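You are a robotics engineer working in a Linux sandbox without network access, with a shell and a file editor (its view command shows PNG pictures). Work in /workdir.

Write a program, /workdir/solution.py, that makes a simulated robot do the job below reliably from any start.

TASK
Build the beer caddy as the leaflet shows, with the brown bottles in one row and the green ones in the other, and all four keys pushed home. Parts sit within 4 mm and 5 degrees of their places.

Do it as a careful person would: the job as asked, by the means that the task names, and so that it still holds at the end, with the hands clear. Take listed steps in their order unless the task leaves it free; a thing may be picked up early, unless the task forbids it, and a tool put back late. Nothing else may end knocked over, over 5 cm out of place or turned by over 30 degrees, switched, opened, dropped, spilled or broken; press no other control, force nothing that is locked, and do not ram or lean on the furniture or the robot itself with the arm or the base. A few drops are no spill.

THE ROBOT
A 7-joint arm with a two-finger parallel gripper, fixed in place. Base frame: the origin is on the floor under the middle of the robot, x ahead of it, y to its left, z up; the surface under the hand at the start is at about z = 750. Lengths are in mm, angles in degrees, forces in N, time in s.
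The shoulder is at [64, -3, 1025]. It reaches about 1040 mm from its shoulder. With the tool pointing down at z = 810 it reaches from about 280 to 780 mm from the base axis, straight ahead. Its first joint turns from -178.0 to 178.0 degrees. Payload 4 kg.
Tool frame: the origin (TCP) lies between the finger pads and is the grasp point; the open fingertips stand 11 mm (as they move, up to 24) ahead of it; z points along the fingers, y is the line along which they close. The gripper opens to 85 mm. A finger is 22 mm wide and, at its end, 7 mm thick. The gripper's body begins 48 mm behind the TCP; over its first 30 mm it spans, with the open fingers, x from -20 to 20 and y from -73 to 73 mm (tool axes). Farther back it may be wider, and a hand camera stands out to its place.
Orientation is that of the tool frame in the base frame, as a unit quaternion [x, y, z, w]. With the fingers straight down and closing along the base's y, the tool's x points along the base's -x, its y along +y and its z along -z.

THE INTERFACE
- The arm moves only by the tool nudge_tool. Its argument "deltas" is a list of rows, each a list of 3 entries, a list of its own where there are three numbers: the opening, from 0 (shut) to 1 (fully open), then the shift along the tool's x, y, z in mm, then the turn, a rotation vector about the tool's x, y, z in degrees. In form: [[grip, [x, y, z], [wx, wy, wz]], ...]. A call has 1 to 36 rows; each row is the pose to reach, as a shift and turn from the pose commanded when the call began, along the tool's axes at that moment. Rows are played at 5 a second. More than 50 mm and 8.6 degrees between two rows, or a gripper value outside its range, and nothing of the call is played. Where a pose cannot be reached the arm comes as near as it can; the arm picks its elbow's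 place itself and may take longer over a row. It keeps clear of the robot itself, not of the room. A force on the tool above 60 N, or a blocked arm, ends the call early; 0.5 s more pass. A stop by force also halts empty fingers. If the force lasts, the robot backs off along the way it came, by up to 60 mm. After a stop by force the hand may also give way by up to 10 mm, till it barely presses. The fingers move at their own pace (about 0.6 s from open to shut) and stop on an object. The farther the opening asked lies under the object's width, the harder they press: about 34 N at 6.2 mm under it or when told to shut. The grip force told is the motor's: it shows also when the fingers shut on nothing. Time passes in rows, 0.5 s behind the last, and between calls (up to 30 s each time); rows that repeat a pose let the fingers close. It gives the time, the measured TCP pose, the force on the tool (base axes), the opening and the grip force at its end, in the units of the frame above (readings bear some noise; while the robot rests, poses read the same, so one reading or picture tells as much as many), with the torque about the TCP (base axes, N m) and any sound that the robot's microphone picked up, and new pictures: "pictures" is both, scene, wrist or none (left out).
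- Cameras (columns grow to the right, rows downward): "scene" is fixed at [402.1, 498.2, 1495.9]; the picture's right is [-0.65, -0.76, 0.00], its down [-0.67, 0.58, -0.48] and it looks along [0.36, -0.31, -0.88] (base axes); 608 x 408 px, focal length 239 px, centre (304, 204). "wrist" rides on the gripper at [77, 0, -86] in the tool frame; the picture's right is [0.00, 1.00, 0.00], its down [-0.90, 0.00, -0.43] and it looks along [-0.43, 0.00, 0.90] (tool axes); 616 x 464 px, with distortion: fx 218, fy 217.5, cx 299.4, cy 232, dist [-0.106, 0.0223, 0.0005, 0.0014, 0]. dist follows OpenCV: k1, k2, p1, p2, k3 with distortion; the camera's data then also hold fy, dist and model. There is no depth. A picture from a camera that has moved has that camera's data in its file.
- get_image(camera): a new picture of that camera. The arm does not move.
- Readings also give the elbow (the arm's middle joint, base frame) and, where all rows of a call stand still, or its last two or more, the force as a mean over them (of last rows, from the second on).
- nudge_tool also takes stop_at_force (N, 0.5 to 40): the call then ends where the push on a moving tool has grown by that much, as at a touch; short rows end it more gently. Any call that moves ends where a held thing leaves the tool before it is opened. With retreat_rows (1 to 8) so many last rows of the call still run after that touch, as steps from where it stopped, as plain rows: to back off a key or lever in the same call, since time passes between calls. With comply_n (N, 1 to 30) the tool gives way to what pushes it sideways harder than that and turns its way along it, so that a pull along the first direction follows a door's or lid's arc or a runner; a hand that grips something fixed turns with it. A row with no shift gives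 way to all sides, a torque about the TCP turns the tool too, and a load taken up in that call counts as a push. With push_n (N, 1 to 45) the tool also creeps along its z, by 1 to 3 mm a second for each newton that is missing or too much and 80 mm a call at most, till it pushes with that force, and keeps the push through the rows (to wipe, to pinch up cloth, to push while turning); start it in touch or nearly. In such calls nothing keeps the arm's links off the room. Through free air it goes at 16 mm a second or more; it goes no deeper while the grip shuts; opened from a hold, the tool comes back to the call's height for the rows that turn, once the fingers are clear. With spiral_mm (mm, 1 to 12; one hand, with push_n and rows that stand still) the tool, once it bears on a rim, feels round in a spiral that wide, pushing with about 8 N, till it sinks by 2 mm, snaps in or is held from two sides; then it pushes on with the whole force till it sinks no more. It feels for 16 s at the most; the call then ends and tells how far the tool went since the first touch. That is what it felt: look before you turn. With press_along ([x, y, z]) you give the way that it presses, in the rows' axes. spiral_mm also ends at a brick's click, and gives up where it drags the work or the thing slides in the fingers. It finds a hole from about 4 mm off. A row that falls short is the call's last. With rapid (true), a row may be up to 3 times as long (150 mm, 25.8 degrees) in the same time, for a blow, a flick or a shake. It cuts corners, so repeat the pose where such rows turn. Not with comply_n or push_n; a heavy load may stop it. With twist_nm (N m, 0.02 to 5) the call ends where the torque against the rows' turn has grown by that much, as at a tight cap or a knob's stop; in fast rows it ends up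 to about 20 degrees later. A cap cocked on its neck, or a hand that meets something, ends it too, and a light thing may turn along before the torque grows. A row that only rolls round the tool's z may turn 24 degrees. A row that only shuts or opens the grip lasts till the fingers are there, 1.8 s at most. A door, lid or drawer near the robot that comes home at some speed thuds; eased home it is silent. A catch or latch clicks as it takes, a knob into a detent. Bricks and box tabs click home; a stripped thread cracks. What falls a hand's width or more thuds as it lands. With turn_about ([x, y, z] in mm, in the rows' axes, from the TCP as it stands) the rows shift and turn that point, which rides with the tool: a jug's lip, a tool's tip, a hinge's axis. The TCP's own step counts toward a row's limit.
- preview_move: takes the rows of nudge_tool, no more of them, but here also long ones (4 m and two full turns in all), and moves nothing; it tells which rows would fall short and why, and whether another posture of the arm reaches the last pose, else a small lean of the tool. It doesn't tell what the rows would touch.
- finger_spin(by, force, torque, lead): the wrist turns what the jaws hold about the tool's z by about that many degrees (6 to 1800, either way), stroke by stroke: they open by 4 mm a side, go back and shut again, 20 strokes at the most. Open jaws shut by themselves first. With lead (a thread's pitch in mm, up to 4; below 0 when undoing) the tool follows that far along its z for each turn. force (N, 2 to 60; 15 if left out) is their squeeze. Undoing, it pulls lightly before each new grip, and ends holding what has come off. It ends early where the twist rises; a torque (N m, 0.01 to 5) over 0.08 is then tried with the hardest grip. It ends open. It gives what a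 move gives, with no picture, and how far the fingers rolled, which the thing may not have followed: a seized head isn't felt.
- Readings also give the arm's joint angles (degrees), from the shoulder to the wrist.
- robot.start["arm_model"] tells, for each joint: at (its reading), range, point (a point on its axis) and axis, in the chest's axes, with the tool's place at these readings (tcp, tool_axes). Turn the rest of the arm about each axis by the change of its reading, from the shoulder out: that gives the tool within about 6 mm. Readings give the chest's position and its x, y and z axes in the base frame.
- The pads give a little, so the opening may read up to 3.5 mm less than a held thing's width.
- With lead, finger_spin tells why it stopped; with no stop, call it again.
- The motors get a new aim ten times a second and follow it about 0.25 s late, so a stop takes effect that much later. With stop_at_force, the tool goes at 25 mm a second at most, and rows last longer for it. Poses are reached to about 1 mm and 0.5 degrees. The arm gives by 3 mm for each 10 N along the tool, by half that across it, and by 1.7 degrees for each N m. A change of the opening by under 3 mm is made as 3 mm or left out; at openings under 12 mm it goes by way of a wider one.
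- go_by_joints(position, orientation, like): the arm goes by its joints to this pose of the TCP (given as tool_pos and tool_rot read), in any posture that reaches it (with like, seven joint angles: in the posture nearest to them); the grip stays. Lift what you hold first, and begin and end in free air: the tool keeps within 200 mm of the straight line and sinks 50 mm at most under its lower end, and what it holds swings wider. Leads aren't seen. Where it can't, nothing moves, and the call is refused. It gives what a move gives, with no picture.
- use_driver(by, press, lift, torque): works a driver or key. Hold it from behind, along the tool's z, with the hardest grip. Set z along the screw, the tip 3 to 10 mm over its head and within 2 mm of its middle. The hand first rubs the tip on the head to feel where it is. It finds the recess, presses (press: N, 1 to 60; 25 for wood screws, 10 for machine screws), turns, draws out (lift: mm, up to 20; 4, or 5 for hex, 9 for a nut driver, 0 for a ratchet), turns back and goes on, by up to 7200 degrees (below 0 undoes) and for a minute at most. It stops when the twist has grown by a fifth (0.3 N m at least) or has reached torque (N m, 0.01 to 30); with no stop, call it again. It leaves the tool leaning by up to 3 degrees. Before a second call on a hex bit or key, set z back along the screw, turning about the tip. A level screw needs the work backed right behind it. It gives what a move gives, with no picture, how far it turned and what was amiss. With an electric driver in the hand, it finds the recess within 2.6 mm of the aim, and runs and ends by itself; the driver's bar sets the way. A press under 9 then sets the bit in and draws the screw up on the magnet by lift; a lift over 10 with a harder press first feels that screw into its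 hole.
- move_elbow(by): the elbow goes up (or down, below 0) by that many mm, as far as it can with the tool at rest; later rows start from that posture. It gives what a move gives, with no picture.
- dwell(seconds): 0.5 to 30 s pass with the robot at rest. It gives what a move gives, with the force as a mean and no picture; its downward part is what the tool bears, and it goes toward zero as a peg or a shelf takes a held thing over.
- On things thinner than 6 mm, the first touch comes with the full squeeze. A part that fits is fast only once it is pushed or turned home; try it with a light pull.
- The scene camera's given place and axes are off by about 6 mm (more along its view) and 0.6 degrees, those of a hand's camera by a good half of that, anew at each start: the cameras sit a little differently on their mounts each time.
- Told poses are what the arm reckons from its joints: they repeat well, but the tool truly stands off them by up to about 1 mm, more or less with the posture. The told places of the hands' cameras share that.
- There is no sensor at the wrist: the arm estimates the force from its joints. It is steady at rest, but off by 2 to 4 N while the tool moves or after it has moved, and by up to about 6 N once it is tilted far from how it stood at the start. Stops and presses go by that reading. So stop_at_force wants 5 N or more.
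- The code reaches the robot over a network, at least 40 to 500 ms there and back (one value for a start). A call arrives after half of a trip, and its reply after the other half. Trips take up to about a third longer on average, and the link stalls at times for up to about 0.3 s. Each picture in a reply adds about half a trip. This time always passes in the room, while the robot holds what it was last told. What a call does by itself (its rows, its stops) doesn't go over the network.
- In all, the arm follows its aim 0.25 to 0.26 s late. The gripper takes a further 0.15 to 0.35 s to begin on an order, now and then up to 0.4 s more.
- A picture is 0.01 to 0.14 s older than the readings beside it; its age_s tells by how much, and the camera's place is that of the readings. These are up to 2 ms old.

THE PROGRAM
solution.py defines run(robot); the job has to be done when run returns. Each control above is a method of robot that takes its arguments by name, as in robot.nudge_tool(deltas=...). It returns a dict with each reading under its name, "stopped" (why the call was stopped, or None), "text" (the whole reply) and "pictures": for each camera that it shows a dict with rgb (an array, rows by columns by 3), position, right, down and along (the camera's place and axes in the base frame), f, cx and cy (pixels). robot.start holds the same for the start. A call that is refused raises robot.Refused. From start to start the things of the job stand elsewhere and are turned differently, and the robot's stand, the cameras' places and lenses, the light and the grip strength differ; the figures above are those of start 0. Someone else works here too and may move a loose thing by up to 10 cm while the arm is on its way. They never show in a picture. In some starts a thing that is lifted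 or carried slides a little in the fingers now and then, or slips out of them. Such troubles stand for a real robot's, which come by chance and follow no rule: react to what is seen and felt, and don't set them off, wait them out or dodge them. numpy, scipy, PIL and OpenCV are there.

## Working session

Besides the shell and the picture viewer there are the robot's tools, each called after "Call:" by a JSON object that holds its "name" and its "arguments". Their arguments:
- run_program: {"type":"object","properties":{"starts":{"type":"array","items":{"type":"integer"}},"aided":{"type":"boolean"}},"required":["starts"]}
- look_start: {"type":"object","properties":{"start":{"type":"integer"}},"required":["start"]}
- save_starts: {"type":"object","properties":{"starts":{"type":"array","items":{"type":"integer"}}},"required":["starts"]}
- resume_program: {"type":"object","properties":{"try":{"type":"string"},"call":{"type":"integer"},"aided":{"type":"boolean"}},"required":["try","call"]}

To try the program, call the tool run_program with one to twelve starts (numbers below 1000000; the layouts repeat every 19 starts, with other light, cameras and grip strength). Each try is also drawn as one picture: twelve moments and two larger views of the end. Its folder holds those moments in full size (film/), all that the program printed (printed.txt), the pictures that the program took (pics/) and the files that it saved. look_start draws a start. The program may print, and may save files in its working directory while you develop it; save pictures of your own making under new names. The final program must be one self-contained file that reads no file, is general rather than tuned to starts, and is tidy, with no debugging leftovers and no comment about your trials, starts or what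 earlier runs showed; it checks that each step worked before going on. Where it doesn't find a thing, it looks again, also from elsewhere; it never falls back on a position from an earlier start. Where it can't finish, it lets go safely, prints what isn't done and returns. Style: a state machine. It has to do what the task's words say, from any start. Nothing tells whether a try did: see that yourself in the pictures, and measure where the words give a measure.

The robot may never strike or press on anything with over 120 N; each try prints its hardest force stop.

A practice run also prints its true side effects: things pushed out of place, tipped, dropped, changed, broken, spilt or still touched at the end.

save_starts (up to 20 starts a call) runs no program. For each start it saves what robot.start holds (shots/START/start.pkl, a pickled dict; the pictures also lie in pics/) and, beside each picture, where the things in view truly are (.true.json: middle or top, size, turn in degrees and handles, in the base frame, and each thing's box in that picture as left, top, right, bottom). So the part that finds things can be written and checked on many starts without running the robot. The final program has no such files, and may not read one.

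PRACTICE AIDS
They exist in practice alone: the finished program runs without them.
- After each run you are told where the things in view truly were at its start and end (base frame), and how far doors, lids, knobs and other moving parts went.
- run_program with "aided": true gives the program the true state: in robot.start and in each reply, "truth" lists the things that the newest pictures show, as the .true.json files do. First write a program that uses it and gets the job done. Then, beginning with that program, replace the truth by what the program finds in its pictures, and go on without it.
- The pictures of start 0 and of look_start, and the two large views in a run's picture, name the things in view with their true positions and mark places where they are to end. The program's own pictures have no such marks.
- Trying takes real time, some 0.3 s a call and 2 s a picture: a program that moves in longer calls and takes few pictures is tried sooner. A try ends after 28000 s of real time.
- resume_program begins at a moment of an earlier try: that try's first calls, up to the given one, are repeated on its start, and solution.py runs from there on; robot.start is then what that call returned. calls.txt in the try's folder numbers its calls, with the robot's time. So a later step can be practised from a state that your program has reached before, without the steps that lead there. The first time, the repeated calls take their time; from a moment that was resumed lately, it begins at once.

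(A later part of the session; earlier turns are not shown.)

```bash
cd /workdir && cat dbg.py d.sh t.sh rs.sh mkd.sh mk.sh st.py show.py holds.py; ls runs | tail -20
```

```text
# ================= dev only
import pickle as _pk, time as _time, os as _os, traceback as _tb, io as _io
np.set_printoptions(precision=1, suppress=True, linewidth=200)
RESUME = None
STOP = None
_G = globals()
_LOG = []
def _registry():
    reg = {}
    for n, v in list(_G.items()):
        if isinstance(v, (Shape, Kind)) or (isinstance(v, type) and v.__module__ == Job.__module__): reg[n] = v
        if isinstance(v, Kind):
            for i, g in enumerate(v.grasps): reg['%s#%d' % (n, i)] = g
    return reg
_REG = _registry(); _IDS = {id(v): n for n, v in _REG.items()}
class _P(_pk.Pickler):
    def persistent_id(self, o):
        if isinstance(o, _Robot): return 'robot'
        if isinstance(o, View): return 'none'
        return _IDS.get(id(o))
class _U(_pk.Unpickler):
    def persistent_load(self, n): return _R[0] if n == 'robot' else None if n == 'none' else _REG[n]
_R = [None]; _J = [None]; _SEEN = set()
class _Robot:
    def __init__(s, r, n=0): s.r, s.n, s.start, s.Refused, s.truth, s.t = r, n, r.start, r.Refused, None, 0
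    def __getattr__(s, name):
        f = getattr(s.r, name)
        def call(**k):
            out = f(**k); s.n += 1; s.t = out.get('time', s.t)
            if 'truth' in out and name == 'get_image': s.truth = out['truth']
            if name == 'move_elbow': _F.write('   #%d rows elbow %.0f p %s q %s\n' % (s.n, k['by'], np.array(out['tool_pos']), np.round(out['joint angles']).astype(int)))
            if name == 'nudge_tool':
                extra = {a: b for a, b in out.items() if not a.startswith('joints allow') and a not in ('stops so far', 'mean force', 'stopped', 'text', 'time', 'tool_pos', 'tool_rot', 'ft_force', 'ft_torque', 'gripper_width', 'finger_force', 'joint angles', 'elbow', 'chest position', 'chest axes', 'pictures', 'truth')}
                _F.write('   #%d rows %d sf %s p %s F %s w %.1f q %s\n' % (s.n, len(k['deltas']), k.get('stop_at_force'), np.array(out['tool_pos']), np.array(out['ft_force']), out['gripper_width'], np.round(out['joint angles']).astype(int)))
                if out['stopped'] or extra: _say('   #%d STOP' % s.n, (out['stopped'] or '')[:60], {a: b for a, b in extra.items() if a not in (out['stopped'] or '')} or '', np.array(out['ft_force']))
            return out
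        return call
_F = open('detail.txt', 'w', buffering=1)
def _say(*a):
    _F.write(' '.join(map(str, a)) + '\n')
def _truth(kind, pose):
    tr = _R[0].truth
    if not tr: return ''
    tr = tr['things'] if isinstance(tr, dict) else tr
    c = carry(pose, kind.shape.centre); word = {'brown bottle': 'amber', 'green bottle': 'bottle'}.get(kind.name, kind.name)
    m = [t for t in tr if word in t['name'] and 'centre' in t]
    if not m: return 'T?'
    t = min(m, key=lambda t: norm(t['centre'] - c))
    if kind in BOTTLES and norm(t['centre'] - c) > 45: return 'T?'
    return 'T-est %s yaw %s tilt %s/%.1f' % ((t['centre'] - c) @ pose[:3, :3], '-' if kind in BOTTLES else '%.1f' % wrap(t['yaw'] - yaw_of(pose), 90), t['tilt'], tilt_of(pose))
_view0 = Arm.view
def _view(self):
    v = _view0(self); v.n = _R[0].n; job = _J[0]; tr = _R[0].truth
    if tr and job and job.world.site is not None:
        mine = [carry(v.tool @ job.held if job.held is not None and t is job.transfer.thing else t.pose, t.shape.centre) for t in job.world.things]
        for t in (tr['things'] if isinstance(tr, dict) else tr):
            if 'centre' in t and any(k in t['name'] for k in ('caddy', 'divider', 'key', 'ale bottle')) and norm(np.array(mine) - t['centre']).min() > 4 and (t['name'], tuple(t['centre'])) not in _SEEN:
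                _SEEN.add((t['name'], tuple(t['centre']))); _say('   UNEXPECTED', t['name'], t['centre'], 'yaw', t['yaw'], 'tilt', t['tilt'], 'off %.0f' % norm(np.array(mine) - t['centre']).min())
    return v
Arm.view = _view
def _rec(name, views, things):
    _LOG.append(dict(name=name, views=[(v.n, v.tool, v.opening) for v in views], told=[v.told[:3,3] for v in views], mount=views[0].camera.mount, gains=views[0].camera.gains, things=[(_IDS[id(s)], T) for s, T in things]))
    return '[%d] %s pic %s' % (len(_LOG) - 1, name, views[-1].n)
def _wrap(name, report):
    f = _G[name]
    def g(*a, **k):
        t = _time.process_time(); r = f(*a, **k)
        try: _say('  ', report(r, *a, **k), '(%.1fs)' % (_time.process_time() - t))
        except Exception: _say(_tb.format_exc())
        return r
    _G[name] = g
_wrap('refit', lambda f, views, w, th: '%s %s d %s sh %.2f n %d %s' % (_rec('refit', views, [(th.shape, f.pose)] + w.bodies([th])), th.kind.name, f.values, f.share, f.count, _truth(th.kind, f.pose)))
_wrap('fit_hold', lambda f, v, w, th, held, *a: '%s xzp %s cad %s sh %.2f n %d sup %.2f %s | %s' % (_rec('hold', [v], [(th.shape, v.tool @ f.held)] + [(t.shape, f.caddy @ swayed(t.seat, f.sway)) for t in w.built() if t is not th]), f.values[[0, 2, 4]], f.values[6:11], f.share, f.count, f.support, _truth(th.kind, v.tool @ f.held), _truth(floor_kind, f.caddy).split(' yaw')[0]))
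def _slide(f, v, s, kind, held, width):
    job = _J[0]; P = v.tool @ (np.eye(4) if f.change is None else f.change) @ job.held
    out = _rec('slide', [v], [(kind.shape, P)]); _LOG[-1].update(points=s.points, ways=s.ways, held=job.held, width=width)
    return '%s %s sh %.2f n %d %s' % (out, 'still' if f.change is None else 'SLID %s' % unscrew(f.change)[[0, 2, 4]], f.share, len(s.points), _truth(kind, P))
_wrap('fit_slide', _slide)
_wrap('find_panel', lambda r, ch, w, th: '%s %s' % (_rec('panel', ch.views, [(th.shape, th.pose if r is None else r)] + w.bodies([th])), None if r is None else (carry(r, th.shape.centre), _truth(th.kind, r))))
_S0 = Sighting.__init__
def _S1(self, v, shape, held, others):
    _S0(self, v, shape, held, others); _rec('sight', [v], [(shape, v.tool @ held)] + others)
Sighting.__init__ = _S1
def _seat(f, w, th):
    seat = swayed(th.seat, w.sway if th.kind is handle_kind else f.sway); pv = shift(*carry(seat, th.shape.centre)); return f.caddy @ pv @ screw(f.values[:6]) @ inv(pv) @ seat
_wrap('fit_seat', lambda f, views, w, th, *a: '%s d %s cad %s sh %.2f n %d err %.2f %s' % (_rec('seat', views, [(th.shape, _seat(f, w, th))] + [(t.shape, f.caddy @ swayed(t.seat, f.sway)) for t in w.built() if t is not th]), f.values[:6], f.values[6:11], f.share, f.count, f.error, _truth(th.kind, _seat(f, w, th))))
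_wrap('fit_key', lambda r, views, w, head: '%s score %.2f at %s z %s %s' % (_rec('key', views, [(KEY, r[1])]), r[0], carry(r[1], KEY.centre), np.round(r[1][2, :3] * 100), _truth(key_kind, r[1])))
_wrap('calibrate', lambda r, views, *a: 'mount %s %s' % (np.round(unscrew(views[0].camera.mount), 2).tolist(), None if r is None else (r[:2, 3], round(yaw_of(r), 2), _truth(floor_kind, r))))
_wrap('choose_site', lambda r, *a: 'site %s' % (None if r is None else (r[:2, 3], round(yaw_of(r))),))
_wrap('plan_transfer', lambda r, *a: 'plan %s' % (None if r is None else '%s: %s at %s tilt %d g%d -> %s' % (r.step.title, r.thing.kind.name, r.thing.middle, tilt_of(r.thing.pose), r.thing.kind.grasps.index(r.grasp), r.step.way[-1][:3, 3])))
_wrap('take_stock', lambda r, ch, w: '%s %s' % (_rec('stock', ch.views, w.bodies()), ['%s %d,%d t%d' % (t.kind.name[:5], *t.middle[:2], tilt_of(t.pose)) for t in w.loose()]))
_touch0 = Job.touch
def _touch(self, *a, **k):
    r = _touch0(self, *a, **k); _say('   touch beyond %.1f' % r); return r
Job.touch = _touch
def _save(job, name):
    _os.makedirs('st', exist_ok=True)
    reply = job.arm.reply; job.arm.reply = None
    with open('st/%d_%s.pkl' % (_R[0].n, name), 'wb') as f: _P(f).dump((job, name, _R[0].n))
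    job.arm.reply = reply
def _state(name):
    f = getattr(Job, name)
    def g(self, *a):
        _J[0] = self
        _say('%s  call %d t %.0f real %.0f job %d' % (name.upper(), _R[0].n, _R[0].t, _time.time() - _T0, self.done))
        if name in ('plan', 'carry', 'align', 'insert', 'recover', 'pick', 'finish', 'check'): _save(self, name)
        if STOP is not None and name == 'plan' and self.done >= STOP: return None
        try: return f(self, *a)
        except Trouble as e: _say('TROUBLE', e); raise
    g.__name__ = name; setattr(Job, name, g)
for _n in 'rise survey calibrate plan inspect pick carry approach align insert release verify straighten press recover check finish let_go'.split():
    if hasattr(Job, _n): _state(_n)
def run(robot):
    global _T0
    _T0 = _time.time(); _R[0] = _Robot(robot)
    try:
        if RESUME:
            job, name, _R[0].n = _U(_io.BytesIO(__import__('base64').b64decode(RESUME))).load(); job.arm.read(robot.start)
            fresh = Job.__new__(Job); a0 = Arm.__init__; Arm.__init__ = lambda s, r: None; fresh.__init__(None); Arm.__init__ = a0
            for k, v in fresh.__dict__.items(): job.__dict__.setdefault(k, v)
            if name == 'plan' and job.done < 16: job.jobs = fresh.jobs
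            for k, v in World().__dict__.items(): job.world.__dict__.setdefault(k, v)
            job.run(getattr(job, name))
        else:
            job = Job(_R[0]); job.run(job.rise)
        print('END job', job.done, 'calls', _R[0].n, 't %.0f real %.0f' % (_R[0].t, _time.time() - _T0))
    except Exception:
        print(_tb.format_exc()[-900:])
    finally:
        _pk.dump(_LOG, open('log.pkl', 'wb'))
#!/bin/bash
# d.sh RUN [fromcall] [tocall] [v]: compact view of detail.txt
python3 - "$@" <<'P'
import sys,glob,re
f=glob.glob('/workdir/runs/%s/detail.txt'%(sys.argv[1].replace('.','_start') if '.' in sys.argv[1] else sys.argv[1]+'_*'))[0]; a=[x for x in sys.argv[2:] if x.isdigit()]
lo=int(a[0]) if a else 0; hi=int(a[1]) if len(a)>1 else 10**9; v='v' in sys.argv; n=0; pend=''
for l in open(f):
    m=re.match(r'\s+#(\d+)|[A-Z_]+  call (\d+)',l)
    if m: n=int(m.group(1) or m.group(2))
    if not lo<=n<=hi: continue
    l=re.sub(r' +',' ',l.rstrip()).replace('[ ','[').replace(' ]',']'); l=re.sub(r' \(\d\.\ds\)','',l)
    if l.startswith(' #') and 'STOP' not in l:
        if not v: continue
        if 'q' not in sys.argv: l=l.split(' q [')[0]
    m=re.match(r'([A-Z_]+) call (\d+) t (\d+) real (\d+) job (\d+)',l)
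    if m: pend+=('%s@%s(j%s) '%(m.group(1),m.group(2),m.group(5)) if m.group(1)=='PLAN' else '%s@%s '%(m.group(1).lower(),m.group(2))); continue
    print((pend+l)[:260]); pend=''
print(pend)
P
#!/bin/bash
# t.sh RUN : only the troubles of each start of a run
cd /workdir; for d in $(ls -d runs/$1_* | sort -V); do s=${d##*start}; echo "== $1.$s $(tail -1 $d/printed.txt | cut -c1-200)"; ./d.sh $1.$s 2>/dev/null | awk '/PLAN@/{match($0,/PLAN@[0-9]+\(j[0-9]+\)/); j=substr($0,RSTART,RLENGTH); p=$0; sub(/.*plan /,"",p); shown=0} /TROUBLE|UNEXPECTED|STOP|Traceback/{if(!shown){print j, substr(p,1,75); shown=1}; print "     " substr($0,1,150)}' | head -${2:-25} ; done
#!/bin/bash
# rs.sh RUN[.start] CALL_STATE STOP : build for resume
cd /workdir; r=${1/./_start}; [[ $1 == *.* ]] || r="$1_*"; ./mkd.sh ${3:-None} $(ls runs/$r/st/$2*.pkl | head -1)
#!/bin/bash
# mkd.sh [STOP job] [resume pickle] -> dev solution.py
cd /workdir; ./mk.sh dbg.py
[ -n "$1" ] && echo "STOP = $1" >> solution.py
[ -n "$2" ] && echo "RESUME = '$(base64 -w0 $2)'" >> solution.py
true
#!/bin/bash
# mk.sh [extra files] -> solution.py
cd /workdir; cat src/*.py "$@" > solution.py; python3 -m pyflakes solution.py 2>/dev/null; python3 -c "import ast;ast.parse(open('solution.py').read())"; wc -l solution.py
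# offline: exec(open('st.py').read()); job=state('017.0','441_plan')
exec(open('/workdir/holds.py').read())
os.makedirs('/tmp/w',exist_ok=True); os.chdir('/tmp/w'); exec(open('/workdir/dbg.py').read().split('class _Robot')[0]+'class _Robot: pass\n'); os.chdir('/workdir')
def state(run,name):
    job=_U(open('/workdir/runs/%s/st/%s.pkl'%(run.replace('.','_start'),name),'rb')).load()[0]
    for k,v in World().__dict__.items(): job.world.__dict__.setdefault(k,v)
    return job
exec(open('/workdir/dev.py').read())
# show.py RUN idx[:view] ... [s=scale] [c=cols] [raw] [full]
run=glob.glob('/workdir/runs/%s'%(sys.argv[1].replace('.','_start') if '.' in sys.argv[1] else sys.argv[1]+'_*'))[0]; L=pickle.load(open(run+'/log.pkl','rb')); opt=dict(a.split('=') for a in sys.argv[2:] if '=' in a); ims=[]
_PICS={}
def logview(r,j,run=run):
    n,tool,op=r['views'][j]; cam=Camera(); cam.mount,cam.gains=r['mount'],r['gains']
    if run not in _PICS: _PICS[run]=[(f[:-5],np.array(json.load(open(f))['position'])) for f in sorted(glob.glob(run+'/pics/*_wrist.json'))]
    eye=carry(tool,NOMINAL[:3,3]); f=min(_PICS[run],key=lambda p:norm(p[1]-(r['told'][j] if 'told' in r else eye)))[0]
    v=loadview(f,cam,op); v.tool=tool; v.file=f; return v
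if __name__=='__main__':
  for a in [a for a in sys.argv[2:] if a[0].isdigit()]:
    r=L[int(a.split(':')[0])]; th=[(globals()[n],T) for n,T in r['things'] if n not in('PEDESTAL','LEAFLET')]
    for j in ([int(a.split(':')[1])] if ':' in a else range(len(r['views']))):
        v=logview(r,j); crop=(0,0,616,464)
        if 'full' not in sys.argv:
            P=v.pixels(carry(th[0][1],th[0][0].corners)); pad=int(opt.get('pad',25)); lo=np.clip(P.min(0)-pad,0,(600,450)); hi=np.clip(P.max(0)+pad,16,(616,464)); crop=(*lo,*hi)
        if 'crop' in opt: crop=eval(opt['crop'])
        if 'raw' in sys.argv or 'both' in sys.argv: ims.append(overlay(v,[],s=int(opt.get('s',2)),crop=crop))
        if 'raw' not in sys.argv: ims.append(overlay(v,th,s=int(opt.get('s',2)),crop=crop))
  tile(ims,int(opt.get('c',3)))
import sys; _a=sys.argv; sys.argv=['x','017.1']; exec(open('show.py').read().split("if __name__")[0]); sys.argv=_a
import re,time
KINDS={k.shape:k for k in (floor_kind,end_kind,side_kind,long_kind,short_kind,handle_kind,key_kind,brown_kind)}
def records(pattern,name='hold'):
    for run in sorted(glob.glob('/workdir/runs/'+pattern)):
        if not os.path.exists(run+'/log.pkl'): continue
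        L=pickle.load(open(run+'/log.pkl','rb')); txt=open(run+'/detail.txt').read()
        for i,r in enumerate(L):
            if r['name']!=name or 'told' not in r: continue
            m=re.search(r'\[%d\] %s pic.*?T-est \[(.*?)\] yaw \S+ tilt (\d+)/(\S+)'%(i,name),txt)
            if not m: continue
            th=[(globals()[n],T) for n,T in r['things']]
            x=re.search(r'\[%d\] hold pic \d+ xzp \[(.*?)\]'%i,txt); r['xzp']=np.array(x.group(1).split(),float) if x else None
            yield '%s.%s[%d]'%(run.split('/')[-1][:3],run.split('start')[-1],i),r['things'][0][0],r,run,th,np.array(m.group(1).split(),float),float(m.group(2))
025_start25
025_start26
025_start27
025_start30
025_start31
025_start32
025_start33
025_start34
026_start19
026_start20
026_start21
026_start22
026_start23
026_start26
026_start28
026_start29
026_start30
026_start31
026_start33
026_start35
```

```bash
cd /workdir && ./t.sh 026 14
```

```text
== 026.19 END job 15 calls 1178 t 2901 real 4417
PLAN@44(j0) end: end at [532.7 -293.4 892.] tilt 0 g0 -> [102. 0. 0.]
      UNEXPECTED caddy end [465.0, 136.0, 1107.0] yaw -103.0 tilt 3 off 5
      UNEXPECTED caddy floor [520.0, 90.0, 763.0] yaw 81.0 tilt 0 off 11
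PLAN@125(j2) set down the key: key at [447.8 330.3 780.] tilt 0 g100 -> [380. -475. 750.
      UNEXPECTED wedge key [382.0, -477.0, 820.0] yaw 38.0 tilt 1 off 4
     approach@145 align@146  UNEXPECTED wedge key [382.0, -478.0, 793.0] yaw 38.0 tilt 1 off 4
PLAN@213(j3) floor key: key at [380.4 -474.5 772.] tilt 0 g8 -> [-115.4 0. 4.]
     inspect@213  UNEXPECTED wedge key [383.0, -478.0, 772.0] yaw -142.0 tilt 0 off 4
PLAN@243(j4) side: side at [536.5 -249.5 798.] tilt 0 g0 -> [0. 67.5 35.]
     carry@252  UNEXPECTED caddy side [432.0, 111.0, 1064.0] yaw -101.0 tilt 3 off 21
      UNEXPECTED caddy side [432.0, 112.0, 919.0] yaw -101.0 tilt 3 off 21
     approach@257 align@258  UNEXPECTED caddy end [501.0, -15.0, 884.0] yaw -101.0 tilt 3 off 8
      UNEXPECTED caddy side [452.0, 103.0, 900.0] yaw -101.0 tilt 3 off 15
      UNEXPECTED caddy end [539.0, 189.0, 884.0] yaw -101.0 tilt 2 off 4
== 026.20 END job 19 calls 740 t 1775 real 3246
PLAN@46(j0) end: end at [483.7 -369.8 892.] tilt 0 g0 -> [102. 0. 0.]
      UNEXPECTED caddy floor [420.0, 5.0, 763.0] yaw -90.0 tilt 0 off 8
PLAN@315(j8) short divider: short divider at [389.8 -200.8 788.] tilt 0 g0 -> [-34. 0. 3
     carry@324  UNEXPECTED short divider [418.0, -51.0, 1057.0] yaw -86.0 tilt 2 off 18
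      UNEXPECTED short divider [424.0, -1.0, 982.0] yaw -89.0 tilt 11 off 16
      UNEXPECTED short divider [424.0, 0.0, 983.0] yaw -90.0 tilt 10 off 14
      UNEXPECTED short divider [428.0, -1.0, 985.0] yaw -90.0 tilt 15 off 15
     approach@332 align@333  UNEXPECTED short divider [429.0, -20.0, 894.0] yaw -90.0 tilt 16 off 15
     insert@334  UNEXPECTED short divider [428.0, -19.0, 889.0] yaw -89.0 tilt 16 off 15
      UNEXPECTED short divider [429.0, -20.0, 890.0] yaw -89.0 tilt 16 off 16
      UNEXPECTED short divider [429.0, -20.0, 889.0] yaw -90.0 tilt 17 off 16
      UNEXPECTED short divider [429.0, -19.0, 890.0] yaw -89.0 tilt 17 off 16
     TROUBLE the part does not go in
     recover@351 carry@352  UNEXPECTED short divider [428.0, 0.0, 984.0] yaw -89.0 tilt 16 off 16
== 026.21 END job 19 calls 705 t 1734 real 3121
== 026.22 END job 17 calls 995 t 2912 real 4514
PLAN@241(j5) side: side at [570.9 -316.6 798.] tilt 0 g0 -> [0. -67.5 35.]
      UNEXPECTED caddy side [632.0, 7.0, 935.0] yaw 80.0 tilt 3 off 5
PLAN@531(j16) handle into the other end: handle at [526.8 -77.6 996.4] tilt 0 g5 -> [0. 0
     insert@541  #544 STOP stopped in row 16: the force on the tool changed by as much [-1.3 0.6 2.2]
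PLAN@552(j17) handle key: key at [480. -499.8 757.] tilt 90 g24 -> [-115.4 0. 232.]
      UNEXPECTED wedge key [521.0, -111.0, 1063.0] yaw -100.0 tilt 12 off 6
     approach@571 align@572  UNEXPECTED wedge key [524.0, -92.0, 1039.0] yaw -100.0 tilt 12 off 5
      UNEXPECTED wedge key [524.0, -94.0, 1039.0] yaw -100.0 tilt 12 off 6
      UNEXPECTED caddy handle [544.0, 20.0, 996.0] yaw 80.0 tilt 0 off 13
      UNEXPECTED wedge key [521.0, -105.0, 1036.0] yaw -100.0 tilt 12 off 5
     TROUBLE the key has slid too far in the fingers
     recover@577 carry@578  UNEXPECTED wedge key [521.0, -110.0, 1062.0] yaw -100.0 tilt 12 off 6
      UNEXPECTED wedge key [477.0, -497.0, 811.0] yaw -46.0 tilt 78 off 7
PLAN@612(j17) handle key: key at [479.2 -499. 757.] tilt 90 g24 -> [-115.4 0. 232.]
== 026.23 END job 19 calls 577 t 1349 real 2692
== 026.26 END job 19 calls 669 t 1576 real 2974
== 026.28 END job 19 calls 596 t 1513 real 2849
PLAN@468(j15) handle into one end: handle at [478.8 313.9 778.] tilt 0 g2 -> [-102. 0. 23
     insert@484 release@488 verify@490  UNEXPECTED caddy handle [447.0, -66.0, 996.0] yaw -89.0 tilt 0 off 4
== 026.29 END job 19 calls 788 t 1890 real 3340
PLAN@70(j0) end: end at [418.7 -477.3 892.] tilt 0 g0 -> [102. 0. 0.]
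      UNEXPECTED caddy end [518.0, 60.0, 939.0] yaw -90.0 tilt 1 off 7
     approach@83 align@84  UNEXPECTED caddy end [518.0, 54.0, 888.0] yaw -90.0 tilt 1 off 8
PLAN@143(j2) floor key: key at [429. 98.2 780.] tilt 0 g8 -> [115.4 0. 4.]
     TROUBLE the key has slid too far in the fingers
PLAN@202(j2) floor key: key at [427.9 97.5 780.] tilt 0 g8 -> [115.4 0. 4.]
     inspect@202  UNEXPECTED wedge key [507.0, 129.0, 780.0] yaw 129.0 tilt 0 off 6
PLAN@609(j17) handle key: key at [628.3 132.7 772.] tilt 0 g0 -> [-115.4 0. 232.]
     inspect@609  UNEXPECTED caddy handle [521.0, -95.0, 996.0] yaw 91.0 tilt 0 off 5
      #628 STOP stopped in row 6: the held thing left the tool; the commande [0.4 2.4 -1.]
     TROUBLE the hand touched something
     recover@628 rise@630 survey@630  UNEXPECTED wedge key [620.0, 157.0, 761.0] yaw -161.0 tilt 90 off 29
PLAN@647(j17) handle key: key at [507. 130.2 780.] tilt 0 g0 -> [-115.4 0. 232.]
      UNEXPECTED wedge key [282.0, 473.0, 824.0] yaw -30.0 tilt 5 off 7
== 026.30 END job 18 calls 950 t 2311 real 3961
PLAN@116(j1) end: end at [501.7 -519.8 892.] tilt 0 g4 -> [-102. 0. 0.]
     carry@124  UNEXPECTED caddy end [422.0, 67.0, 1171.0] yaw -90.0 tilt 1 off 4
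PLAN@457(j12) green bottle: green bottle at [344.4 340.9 853.5] tilt 0 g0 -> [65.6 -33. 2
     insert@471  #477 STOP stopped in row 13: the force on the tool changed by as much [0.3 -0.2 -2.9]
     TROUBLE the part is stuck
PLAN@622(j18) handle key: key at [280.4 253. 757.] tilt 90 g21 -> [-115.4 0. 232.]
      UNEXPECTED wedge key [421.0, 49.0, 1057.0] yaw -90.0 tilt 13 off 5
     approach@641 align@642  UNEXPECTED wedge key [421.0, 30.0, 1032.0] yaw -91.0 tilt 13 off 6
      UNEXPECTED wedge key [421.0, 30.0, 1035.0] yaw -90.0 tilt 13 off 4
     insert@645  UNEXPECTED wedge key [421.0, 28.0, 1033.0] yaw -90.0 tilt 13 off 5
      UNEXPECTED wedge key [420.0, 28.0, 1033.0] yaw -90.0 tilt 13 off 5
      UNEXPECTED wedge key [420.0, 30.0, 1033.0] yaw -90.0 tilt 13 off 5
     TROUBLE the part does not go in
     recover@662 carry@663  UNEXPECTED wedge key [421.0, 50.0, 1061.0] yaw -90.0 tilt 13 off 5
== 026.31 END job 2 calls 458 t 1229 real 2403
PLAN@31(j0) slide the floor: floor at [574.3 -35.5 763.] tilt 0 g21 -> [520. -48.9 750.
     approach@39 align@41  UNEXPECTED caddy floor [519.0, -52.0, 763.0] yaw -89.0 tilt 0 off 6
PLAN@80(j1) end: end at [514.3 -486.5 892.] tilt 0 g4 -> [-102. 0. 0.]
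     carry@88  UNEXPECTED caddy end [523.0, 108.0, 1162.0] yaw -90.0 tilt 0 off 24
      UNEXPECTED caddy end [523.0, 108.0, 940.0] yaw -90.0 tilt 0 off 7
      UNEXPECTED caddy floor [521.0, -60.0, 763.0] yaw -90.0 tilt 0 off 10
      UNEXPECTED caddy end [521.0, -162.0, 884.0] yaw -90.0 tilt 0 off 10
     approach@132 align@133  UNEXPECTED caddy end [522.0, 91.0, 892.0] yaw -90.0 tilt 0 off 4
PLAN@185(j2) floor key: key at [380.4 549.9 772.] tilt 0 g8 -> [115.4 0. 4.]
      UNEXPECTED wedge key [382.0, 551.0, 772.0] yaw -35.0 tilt 0 off 10
     TROUBLE the key is not where it was
PLAN@215(j2) set down the key: key at [603.2 179.7 780.] tilt 0 g7 -> [380. 550. 750.]
     inspect@215  UNEXPECTED wedge key [747.0, 141.0, 772.0] yaw 140.0 tilt 0 off 149
     approach@236  #237 STOP stopped in row 5: the force on the tool changed by as much a [-0.7 -1. 0.7]
== 026.33 END job 4 calls 362 t 783 real 1708
PLAN@45(j0) end: end at [562.9 -377.9 892.] tilt 0 g16 -> [102. 0. 0.]
     carry@53  UNEXPECTED caddy end [485.0, 135.0, 1175.0] yaw -72.0 tilt 2 off 7
      UNEXPECTED caddy end [520.0, 164.0, 952.0] yaw -90.0 tilt 0 off 6
     approach@58 align@59  UNEXPECTED caddy end [520.0, 156.0, 902.0] yaw -90.0 tilt 0 off 6
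      UNEXPECTED caddy floor [519.0, -4.0, 763.0] yaw 91.0 tilt 0 off 9
PLAN@199(j4) side: side at [555.9 -290.2 798.] tilt 0 g0 -> [0. 67.5 35.]
     insert@214  #220 STOP stopped in row 5: the force on the tool changed by as much a [0.2 -0.6 -2.6]
     TROUBLE the part is stuck
     recover@220 carry@221  UNEXPECTED caddy floor [491.0, -28.0, 829.0] yaw 93.0 tilt 16 off 75
      UNEXPECTED caddy end [499.0, -102.0, 975.0] yaw -88.0 tilt 12 off 94
      UNEXPECTED caddy end [489.0, 110.0, 915.0] yaw -87.0 tilt 19 off 42
      UNEXPECTED caddy side [426.0, -12.0, 932.0] yaw 92.0 tilt 8 off 10
      UNEXPECTED wedge key [496.0, -136.0, 874.0] yaw -88.0 tilt 12 off 40
      UNEXPECTED wedge key [486.0, 88.0, 809.0] yaw -87.0 tilt 19 off 49
== 026.35 END job 13 calls 706 t 1946 real 3386
PLAN@30(j0) set down the key: key at [535.1 156.3 780.] tilt 0 g4 -> [430. 550. 750.]
      UNEXPECTED wedge key [632.0, 100.0, 821.0] yaw -171.0 tilt 1 off 5
     approach@48 align@49  UNEXPECTED wedge key [632.0, 100.0, 794.0] yaw -171.0 tilt 1 off 5
PLAN@478(j13) green bottle: green bottle at [616.5 379.9 853.5] tilt 0 g0 -> [-65.6 -33. 
     TROUBLE the green bottle is not where it was
PLAN@498(j13) green bottle: green bottle at [616.3 380.2 853.5] tilt 0 g0 -> [-65.6 -33. 
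     TROUBLE the green bottle is not where it was
PLAN@518(j13) green bottle: green bottle at [615.4 379.9 853.5] tilt 0 g0 -> [-65.6 -33. 
     TROUBLE the green bottle is not where it was
PLAN@539(j13) green bottle: green bottle at [616.5 380.1 853.5] tilt 0 g0 -> [-65.6 -33. 
     TROUBLE the green bottle is not where it was
PLAN@559(j13) green bottle: green bottle at [616.4 380.3 853.5] tilt 0 g0 -> [-65.6 -33. 
     TROUBLE the green bottle is not where it was
PLAN@579(j13) green bottle: green bottle at [616.3 380.2 853.5] tilt 0 g0 -> [-65.6 -33. 
```

```bash
cd /workdir && ./d.sh 026.33 199 230 v
```

```text
PLAN@199(j4)  plan side: side at [555.9 -290.2 798.] tilt 0 g0 -> [0. 67.5 35.]
inspect@199 pick@199  #200 rows 13 sf None p [511.5 -210. 1077.4] F [-2.3 0.9 -0.8] w 34.1
 #201 rows 12 sf None p [494.2 -294.8 995.9] F [-0.2 -0.3 -1.9] w 34.1
 #202 rows 5 sf 20 p [493.7 -295.3 883.9] F [0.7 0. 0.4] w 34.1
 [54] refit pic 203 side d [0. 0. -0.1] sh 0.99 n 133 T-est [-0.8 0.3 0.] yaw 0.6 tilt 0/0.0
 #204 rows 2 sf None p [493.9 -295.4 884.2] F [0.7 0. 0.4] w 24.8
 #205 rows 8 sf 10 p [494.3 -295.2 834.9] F [0.1 -1. 1.2] w 24.8
 #206 rows 1 sf None p [494.3 -295.2 835.] F [0.1 -0.9 1.5] w 8.8
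 #208 rows 7 sf 25 p [494.1 -295.2 879.6] F [0.2 1.2 -2.9] w 8.8
carry@208  #209 rows 19 sf None p [455.2 -78.1 1126.7] F [1.1 0.2 -1.8] w 8.8
 [56] slide pic 210 still sh 0.89 n 67 T-est [0.6 -0.1 0.4] yaw 0.5 tilt 1/0.7
 #211 rows 6 sf 20 p [431. -68.8 976.6] F [1.3 0. -1.1] w 8.8
 [57] slide pic 212 still sh 0.75 n 67 T-est [1. 0.5 0.3] yaw 0.4 tilt 0/0.4
approach@212  #213 rows 7 sf 15 p [453.2 -68. 951.1] F [0. -2. -2.3] w 8.8
align@213  [58] slide pic 214 still sh 0.91 n 67 T-est [0.7 0.6 -0.] yaw 0.4 tilt 0/0.1
 [59] hold pic 214 xzp [-0. 0.4 -0.1] cad [-0.4 0.3 0.3 -0. 0.] sh 0.82 n 59 sup 0.82 T-est [0.6 0. 0.5] yaw 0.5 tilt 0/0.2 | T-est [0.9 0.2 -0.3]
insert@214  #215 rows 3 sf 14 p [452.3 -69.2 946.7] F [0.5 -0.7 -2.7] w 8.8
 #216 rows 2 sf 14 p [451.6 -68.6 945.6] F [0.1 -1.2 -2.5] w 8.8
 #217 rows 10 sf 14 p [452.2 -68.6 936.7] F [-1. -1.9 -1.6] w 8.8
 #218 rows 8 sf 14 p [452.1 -68.8 905.8] F [1.8 -0.8 -1.8] w 8.8
 #219 rows 10 sf 14 p [452.5 -68.2 897.1] F [0.6 -1.7 0.1] w 8.8
 #220 rows 9 sf 12 p [452.2 -69. 890.3] F [0.2 -0.6 -2.6] w 8.8
 #220 STOP stopped in row 5: the force on the tool changed by as much a [0.2 -0.6 -2.6]
TROUBLE the part is stuck
recover@220  #221 rows 21 sf 30 p [428.5 -69.5 978.4] F [-0.3 -0.9 -7.4] w 9.2
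carry@221  UNEXPECTED caddy floor [491.0, -28.0, 829.0] yaw 93.0 tilt 16 off 75
 UNEXPECTED caddy end [499.0, -102.0, 975.0] yaw -88.0 tilt 12 off 94
 UNEXPECTED caddy end [489.0, 110.0, 915.0] yaw -87.0 tilt 19 off 42
 UNEXPECTED caddy side [426.0, -12.0, 932.0] yaw 92.0 tilt 8 off 10
 UNEXPECTED wedge key [496.0, -136.0, 874.0] yaw -88.0 tilt 12 off 40
 UNEXPECTED wedge key [486.0, 88.0, 809.0] yaw -87.0 tilt 19 off 49
 [60] slide pic 222 SLID [1.3 3.5 -5.7] sh 0.64 n 67 T-est [1.7 -2. 0.] yaw 0.3 tilt 8/5.5
 #223 rows 3 sf None p [430.2 -71. 981.1] F [0.1 -1.8 -5.5] w 9.2
 UNEXPECTED caddy floor [491.0, -16.0, 835.0] yaw 93.0 tilt 11 off 78
 UNEXPECTED caddy end [500.0, -103.0, 974.0] yaw -88.0 tilt 7 off 92
 UNEXPECTED caddy end [491.0, 114.0, 933.0] yaw -87.0 tilt 14 off 57
 UNEXPECTED wedge key [496.0, -128.0, 870.0] yaw -88.0 tilt 7 off 36
 UNEXPECTED wedge key [486.0, 101.0, 826.0] yaw -87.0 tilt 14 off 58
 [61] slide pic 224 still sh 0.68 n 67 T-est [1.2 -2.2 -0.2] yaw 0.3 tilt 3/0.2
approach@224  #225 rows 7 sf 15 p [451.4 -70.4 954.6] F [-0.8 1.1 -6.2] w 9.2
align@225  UNEXPECTED caddy floor [513.0, -14.0, 809.0] yaw 93.0 tilt 10 off 47
 UNEXPECTED caddy end [522.0, -102.0, 948.0] yaw -88.0 tilt 6 off 64
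 UNEXPECTED caddy end [512.0, 115.0, 908.0] yaw -87.0 tilt 13 off 30
 UNEXPECTED wedge key [518.0, -127.0, 843.0] yaw -88.0 tilt 7 off 46
 UNEXPECTED wedge key [508.0, 103.0, 802.0] yaw -87.0 tilt 13 off 28
 [62] slide pic 226 still sh 0.68 n 67 T-est [1.2 -1.6 -0.2] yaw 0.3 tilt 2/0.3
 [63] hold pic 226 xzp [-0. 0.4 -0.2] cad [0.4 -2.8 0.1 -0.2 0.] sh 0.95 n 72 sup 0.25 T-est [1. -1. 0.4] yaw -0.1 tilt 2/0.1 | T-est [-9.4 8.2 45.9]
TROUBLE the caddy is not where it was
recover@226  #227 rows 9 sf 30 p [428.8 -71.1 980.8] F [0.8 1.3 -9.3] w 9.2
carry@227  UNEXPECTED caddy floor [490.0, -16.0, 834.0] yaw 92.0 tilt 11 off 77
 UNEXPECTED caddy end [499.0, -103.0, 973.0] yaw -88.0 tilt 7 off 92
 UNEXPECTED caddy end [491.0, 113.0, 933.0] yaw -88.0 tilt 14 off 57
 UNEXPECTED wedge key [495.0, -128.0, 869.0] yaw -88.0 tilt 7 off 37
 [64] slide pic 228 still sh 0.59 n 67 T-est [1.3 -1.3 -0.1] yaw 0.8 tilt 3/0.2
 #229 rows 20 sf None p [425.1 -233.9 1134.] F [0.5 -1.9 -6.9] w 9.2
 UNEXPECTED caddy floor [487.0, -294.0, 990.0] yaw 5.0 tilt 9 off 123
 UNEXPECTED caddy end [397.0, -306.0, 1127.0] yaw -175.0 tilt 5 off 124
 UNEXPECTED caddy end [614.0, -286.0, 1092.0] yaw -175.0 tilt 12 off 136
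 UNEXPECTED wedge key [375.0, -305.0, 1022.0] yaw -175.0 tilt 5 off 155
 UNEXPECTED wedge key [604.0, -284.0, 985.0] yaw -175.0 tilt 12 off 168
 [65] slide pic 230 still sh 0.85 n 67 T-est [1.4 -1.2 -0.1] yaw 0.3 tilt 1/1.8
```

```bash
cd /workdir && ./d.sh 026.30 465 500 v | cut -c1-200; ./d.sh 026.20 315 420 | cut -c1-200
```

```text
 #465 rows 12 sf None p [347.5 226.6 1262.1] F [-0.5 0.2 -4.4] w 25.7
 #466 rows 11 sf None p [367.8 -112.2 1244.8] F [0.3 1.2 -5.2] w 25.7
 [130] slide pic 467 still sh 0.51 n 85 T?
 #468 rows 4 sf 20 p [375.2 -125.4 1176.9] F [-0.3 1.7 -4.9] w 25.7
 [131] slide pic 469 still sh 0.62 n 85 T?
approach@469  #470 rows 21 sf 15 p [385.6 -158.4 1059.6] F [1. 0.8 -5.5] w 25.7
align@470  [132] slide pic 471 still sh 0.52 n 85 T?
 [133] hold pic 471 xzp [-0.5 -0.3 -0.1] cad [-0.1 -0.2 -0.2 -0. 0.] sh 0.69 n 74 sup 0.73 T? | T-est [-0. 0.5 0.2]
insert@471  #472 rows 3 sf 14 p [384.8 -157.7 1054.4] F [1.7 1.6 -4.6] w 25.7
 #473 rows 2 sf 14 p [384.8 -158. 1053.2] F [1. 1.2 -3.7] w 25.7
 #474 rows 10 sf 14 p [384.5 -157.7 1044.5] F [0.6 1.3 -4.9] w 25.7
 #475 rows 5 sf 14 p [385. -157.9 1024.5] F [0.8 0.9 -4.1] w 25.7
 #476 rows 10 sf 14 p [384.8 -157.8 1015.4] F [0.1 0.8 -5.2] w 25.7
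 #477 rows 14 sf 12 p [385.2 -158.3 978.5] F [0.3 -0.2 -2.9] w 25.7
 #477 STOP stopped in row 13: the force on the tool changed by as much [0.3 -0.2 -2.9]
TROUBLE the part is stuck
recover@477  #478 rows 36 sf 30 p [374.9 -124.3 1120.3] F [-0.6 0.4 -5.6] w 25.7
 #479 rows 12 sf 30 p [375.5 -124.2 1174.9] F [-0.1 0.6 -4.9] w 25.7
carry@479  [134] slide pic 480 SLID [1.6 4.3 -1.7] sh 0.52 n 85 T?
 #481 rows 3 sf None p [375.7 -124.8 1180.4] F [-0.7 1.2 -5.1] w 25.7
 [135] slide pic 482 still sh 0.52 n 85 T?
approach@482  #483 rows 21 sf 15 p [386.5 -158.6 1069.1] F [2.4 1.7 6.3] w 25.7
align@483  [136] slide pic 484 SLID [-2. -0.3 6.8] sh 0.69 n 85 T?
 [137] hold pic 484 xzp [0.3 0.1 -0.1] cad [0.1 -0.2 -0.1 0. 0.] sh 0.65 n 72 sup 0.74 T? | T-est [-0.1 0.6 0.1]
 #485 rows 2 sf 12.0 p [385.8 -158.1 1068.1] F [3.1 1. 9.6] w 25.7
 [138] slide pic 486 SLID [3.7 13.2 7.7] sh 0.64 n 85 T?
 [139] hold pic 486 xzp [0.3 0.1 -0.1] cad [-0.3 -0.1 0.2 -0. 0.] sh 0.68 n 81 sup 0.73 T? | T-est [0.1 0.7 -0.2]
 #487 rows 5 sf 12.0 p [382.1 -154.6 1074.] F [0.7 2.1 -5.5] w 25.7
 [140] slide pic 488 still sh 0.63 n 85 T?
 [141] hold pic 488 xzp [0.7 -0.4 0.3] cad [-0.2 0.3 0.3 -0. 0.] sh 0.63 n 76 sup 0.75 T? | T-est [0.4 0.4 -0.3]
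 #489 rows 2 sf 12.0 p [382.2 -156. 1075.1] F [0.7 2. -5.1] w 25.7
 [142] slide pic 490 still sh 0.46 n 85 T?
 [143] hold pic 490 xzp [0.2 0.1 0.] cad [0.3 0.1 0.2 0.1 0.] sh 0.65 n 77 sup 0.77 T? | T-est [0.1 0.4 -0.2]
insert@490  #491 rows 3 sf 14 p [383.3 -155.7 1070.7] F [0.2 1.8 -4.6] w 25.7
 #492 rows 2 sf 14 p [383.1 -156.3 1070.1] F [0. 1.9 -4.4] w 25.7
 #493 rows 10 sf 14 p [383.7 -156. 1061.] F [0.3 1.1 -5.] w 25.7
 #494 rows 5 sf 14 p [382.9 -156.7 1041.1] F [0.3 1. -4.4] w 25.7
 #495 rows 10 sf 14 p [383.1 -156.6 1032.6] F [1.7 0.5 -4.3] w 25.7
 #496 rows 14 sf 12 p [382.8 -156.6 983.2] F [0.5 1.5 -5.2] w 25.7
 #497 rows 4 sf 16.0 p [383.6 -156.3 980.3] F [-0.6 1. 4.3] w 25.7
 touch beyond -0.9
 #498 rows 2 sf None p [383.2 -155.9 980.3] F [0.4 1.2 -1.5] w 25.7
release@498  #499 rows 1 sf None p [383.2 -155.9 979.1] F [-0.1 0.6 -0.8] w 52.4
 #500 rows 8 sf 15 p [373.3 -137.9 1024.1] F [1.3 1.5 -0.6] w 52.4
verify@500  [144] seat pic 501 d [-0.4 -1.1 0.2 0.3 -0. -0.] cad [-0.1 -0.3 0.3 -0.1 0.] sh 0.72 n 71 err 0.31 T?

PLAN@315(j8)  plan short divider: short divider at [389.8 -200.8 788.] tilt 0 g0 -> [-34. 0. 36.]
inspect@315 pick@315  [86] refit pic 319 short divider d [-0.6 0.4 0.1] sh 1.00 n 128 T-est [0.7 -0.6 0.] yaw 0.3 tilt 0/0.0
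carry@324  UNEXPECTED short divider [418.0, -51.0, 1057.0] yaw -86.0 tilt 2 off 18
 [88] slide pic 326 SLID [3. 7.2 -11.3] sh 0.84 n 61 T-est [-7.8 0.4 -13.5] yaw 0.4 tilt 2/10.4
 UNEXPECTED short divider [424.0, -1.0, 982.0] yaw -89.0 tilt 11 off 16
 [89] slide pic 328 SLID [-0.2 0.5 1.6] sh 0.90 n 61 T-est [-6.3 0.1 -12.8] yaw 0.3 tilt 11/1.5
 UNEXPECTED short divider [424.0, 0.0, 983.0] yaw -90.0 tilt 10 off 14
 [90] slide pic 330 SLID [0.4 2.8 -5.7] sh 1.00 n 61 T-est [-11. 0.3 -10.7] yaw -0.2 tilt 10/5.5
 UNEXPECTED short divider [428.0, -1.0, 985.0] yaw -90.0 tilt 15 off 15
 [91] slide pic 332 still sh 0.92 n 61 T-est [-10.5 0.4 -10.6] yaw -0.7 tilt 15/0.3
approach@332 align@333  UNEXPECTED short divider [429.0, -20.0, 894.0] yaw -90.0 tilt 16 off 15
 [92] slide pic 334 still sh 0.72 n 61 T-est [-11. 0.3 -10.3] yaw -0.2 tilt 16/2.3
 [93] hold pic 334 xzp [0.2 0. -0.1] cad [0.5 0.1 0.5 0. 0.] sh 0.68 n 42 sup 0.83 T-est [-10.9 -0.1 -10.3] yaw -0.0 tilt 16/2.4 | T-est [-0.9 -0.8 -0.5]
insert@334  UNEXPECTED short divider [428.0, -19.0, 889.0] yaw -89.0 tilt 16 off 15
 [94] hold pic 339 xzp [-0.3 -0.1 -0.1] cad [-0.1 0.3 0.7 -0. 0.] sh 0.69 n 44 sup 0.79 T-est [-10.8 -0.5 -11.] yaw 0.6 tilt 16/2.5 | T-est [-0.7 -1.1 -0.7]
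 UNEXPECTED short divider [429.0, -20.0, 890.0] yaw -89.0 tilt 16 off 16
 [95] hold pic 343 xzp [-0. -0. -0.1] cad [0. -0. 0.5 0. 0.] sh 0.64 n 42 sup 0.77 T-est [-11.5 -0.3 -10.8] yaw 0.6 tilt 16/2.5 | T-est [-0.7 -1. -0.5]
 UNEXPECTED short divider [429.0, -20.0, 889.0] yaw -90.0 tilt 17 off 16
 [96] hold pic 347 xzp [0.4 0.1 -0.1] cad [0.2 -0.5 0.5 0.1 0.] sh 0.62 n 42 sup 0.76 T-est [-11.3 -0. -11.2] yaw -0.4 tilt 17/2.5 | T-est [-1. -0.6 -0.5]
 UNEXPECTED short divider [429.0, -19.0, 890.0] yaw -89.0 tilt 17 off 16
 [97] hold pic 351 xzp [0. 0. -0.] cad [0. -0.1 0.6 0. 0.] sh 0.63 n 43 sup 0.76 T-est [-11.6 -0.7 -10.5] yaw 0.6 tilt 17/2.5 | T-est [-1. -0.4 -0.6]
TROUBLE the part does not go in
recover@351 carry@352  UNEXPECTED short divider [428.0, 0.0, 984.0] yaw -89.0 tilt 16 off 16
 [98] slide pic 353 still sh 1.00 n 61 T-est [-11.7 0.1 -11.3] yaw 0.6 tilt 16/0.6
 UNEXPECTED short divider [430.0, 1.0, 984.0] yaw -89.0 tilt 17 off 16
 [99] slide pic 355 still sh 1.00 n 61 T-est [-11.9 -0.6 -11.3] yaw 0.5 tilt 17/0.1
approach@355 align@356  UNEXPECTED short divider [429.0, -19.0, 893.0] yaw -89.0 tilt 17 off 16
 [100] slide pic 357 still sh 1.00 n 61 T-est [-11.1 0.1 -11.3] yaw 0.5 tilt 17/2.2
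 [101] hold pic 357 xzp [-0.4 -0.1 -0.] cad [-0.2 0.1 0.5 0. 0.] sh 0.67 n 42 sup 0.78 T-est [-11.5 0.1 -11.2] yaw 0.5 tilt 17/2.2 | T-est [-0.8 -0.6 -0.5]
insert@357  [102] hold pic 362 xzp [-0.2 -0. -0.] cad [0.1 0. 0.5 0. 0.] sh 0.70 n 42 sup 0.76 T-est [-11.6 -0.5 -10.5] yaw 0.5 tilt 17/2.2 | T-est [-0.9 -0.6 -0.5]
 UNEXPECTED short divider [430.0, -19.0, 890.0] yaw -89.0 tilt 17 off 16
 [103] hold pic 366 xzp [0.1 0. -0.1] cad [-0.2 -0.1 0.5 0. 0.] sh 0.69 n 43 sup 0.74 T-est [-12. -1.1 -10.7] yaw 0.5 tilt 17/2.6 | T-est [-0.7 -0.5 -0.5]
 [104] hold pic 370 xzp [0.3 0.1 -0.] cad [-0. -0.1 0.5 -0. 0.] sh 0.66 n 42 sup 0.75 T-est [-12.1 -1.2 -10.6] yaw 0.6 tilt 17/2.6 | T-est [-0.6 -0.4 -0.5]
 #373 STOP stopped in row 4: the force on the tool changed by as much a [1.2 -0.9 0.1]
TROUBLE the part is stuck
recover@373 carry@374  UNEXPECTED caddy end [424.0, -95.0, 884.0] yaw -88.0 tilt 0 off 6
 UNEXPECTED caddy side [353.0, 6.0, 825.0] yaw 92.0 tilt 0 off 4
 UNEXPECTED short divider [433.0, 3.0, 985.0] yaw -88.0 tilt 22 off 18
 UNEXPECTED caddy side [489.0, 9.0, 825.0] yaw 92.0 tilt 0 off 4
 UNEXPECTED wedge key [424.0, -108.0, 776.0] yaw -88.0 tilt 0 off 6
 [105] slide pic 375 still sh 0.62 n 61 T-est [-14.9 -2.3 -10.6] yaw 1.4 tilt 22/0.5
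 UNEXPECTED short divider [405.0, -197.0, 1063.0] yaw -85.0 tilt 27 off 22
 [106] slide pic 377 SLID [-5.3 1.3 22.1] sh 0.84 n 61 T-est [-0.2 -1.1 -11.3] yaw 0.2 tilt 27/22.0
 UNEXPECTED short divider [389.0, -199.0, 837.0] yaw -85.0 tilt 5 off 12
 [107] slide pic 379 SLID [-0.3 4.1 2.9] sh 0.79 n 61 T-est [1.5 -1.1 -6.6] yaw 0.3 tilt 5/3.0
 UNEXPECTED short divider [388.0, -200.0, 842.0] yaw -85.0 tilt 2 off 7
 [108] slide pic 381 still sh 0.69 n 61 T-est [1.3 -1.1 -6.8] yaw 0.2 tilt 2/0.4
approach@381 align@382  UNEXPECTED short divider [388.0, -200.0, 815.0] yaw -85.0 tilt 2 off 7
 [109] slide pic 383 still sh 0.93 n 61 T-est [0.7 -0.4 -6.6] yaw 0.2 tilt 2/0.5
 [110] hold pic 383 xzp [-0.7 -0.1 -0.] cad [-1.3 -2.7 -0.3 1. 0.] sh 0.78 n 65 sup 0.71 T-est [-0.1 0.5 -6.8] yaw 0.0 tilt 2/0.7 | T-est [-0.3 0.3 0.3]
insert@383  #390 STOP stopped in row 4: the force on the tool changed by as much a [-0.4 0.1 -0.3]
 touch beyond -6.0
release@391 survey@393  [111] panel pic 409 (array([388.2, -199.8, 788.]), 'T-est [0.3 1.2 0.] yaw 0.4 tilt 0/0.0')
 [112] key pic 409 score 1.14 at [571.7 163.9 757.] z [-100. 0. 0.] T-est [0. -0.7 0.7] yaw -27.0 tilt 90/90.0
 [113] key pic 409 score 0.93 at [572.8 316.3 780.] z [0. 0. 100.] T-est [-0.3 0.1 0.] yaw 0.9 tilt 0/0.0
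 [114] stock pic 409 ['handl 501,277 t0', 'short 388,-199 t0', 'brown 639,345 t0', 'brown 502,345 t0', 'brown 407,339 t0', 'green 531,448 t0', 'green 400,435 t0', 'green 609,430 t0', 'key 571,163 t90'
PLAN@409(j8)  plan short divider: short divider at [388.2 -199.8 788.] tilt 0 g0 -> [-34. 0. 36.]
inspect@409 pick@409  [115] refit pic 412 short divider d [-0.6 -0.6 -0.] sh 1.00 n 128 T-est [-0.3 0.7 0.] yaw 0.4 tilt 0/0.0
carry@417  [117] slide pic 419 still sh 0.95 n 65 T-est [0.2 -0.1 0.2] yaw 0.2 tilt 0/0.1
 [118] slide pic 421 still sh 0.94 n 65 T-est [0.1 -0. 0.7] yaw 0.2 tilt 0/0.1
```

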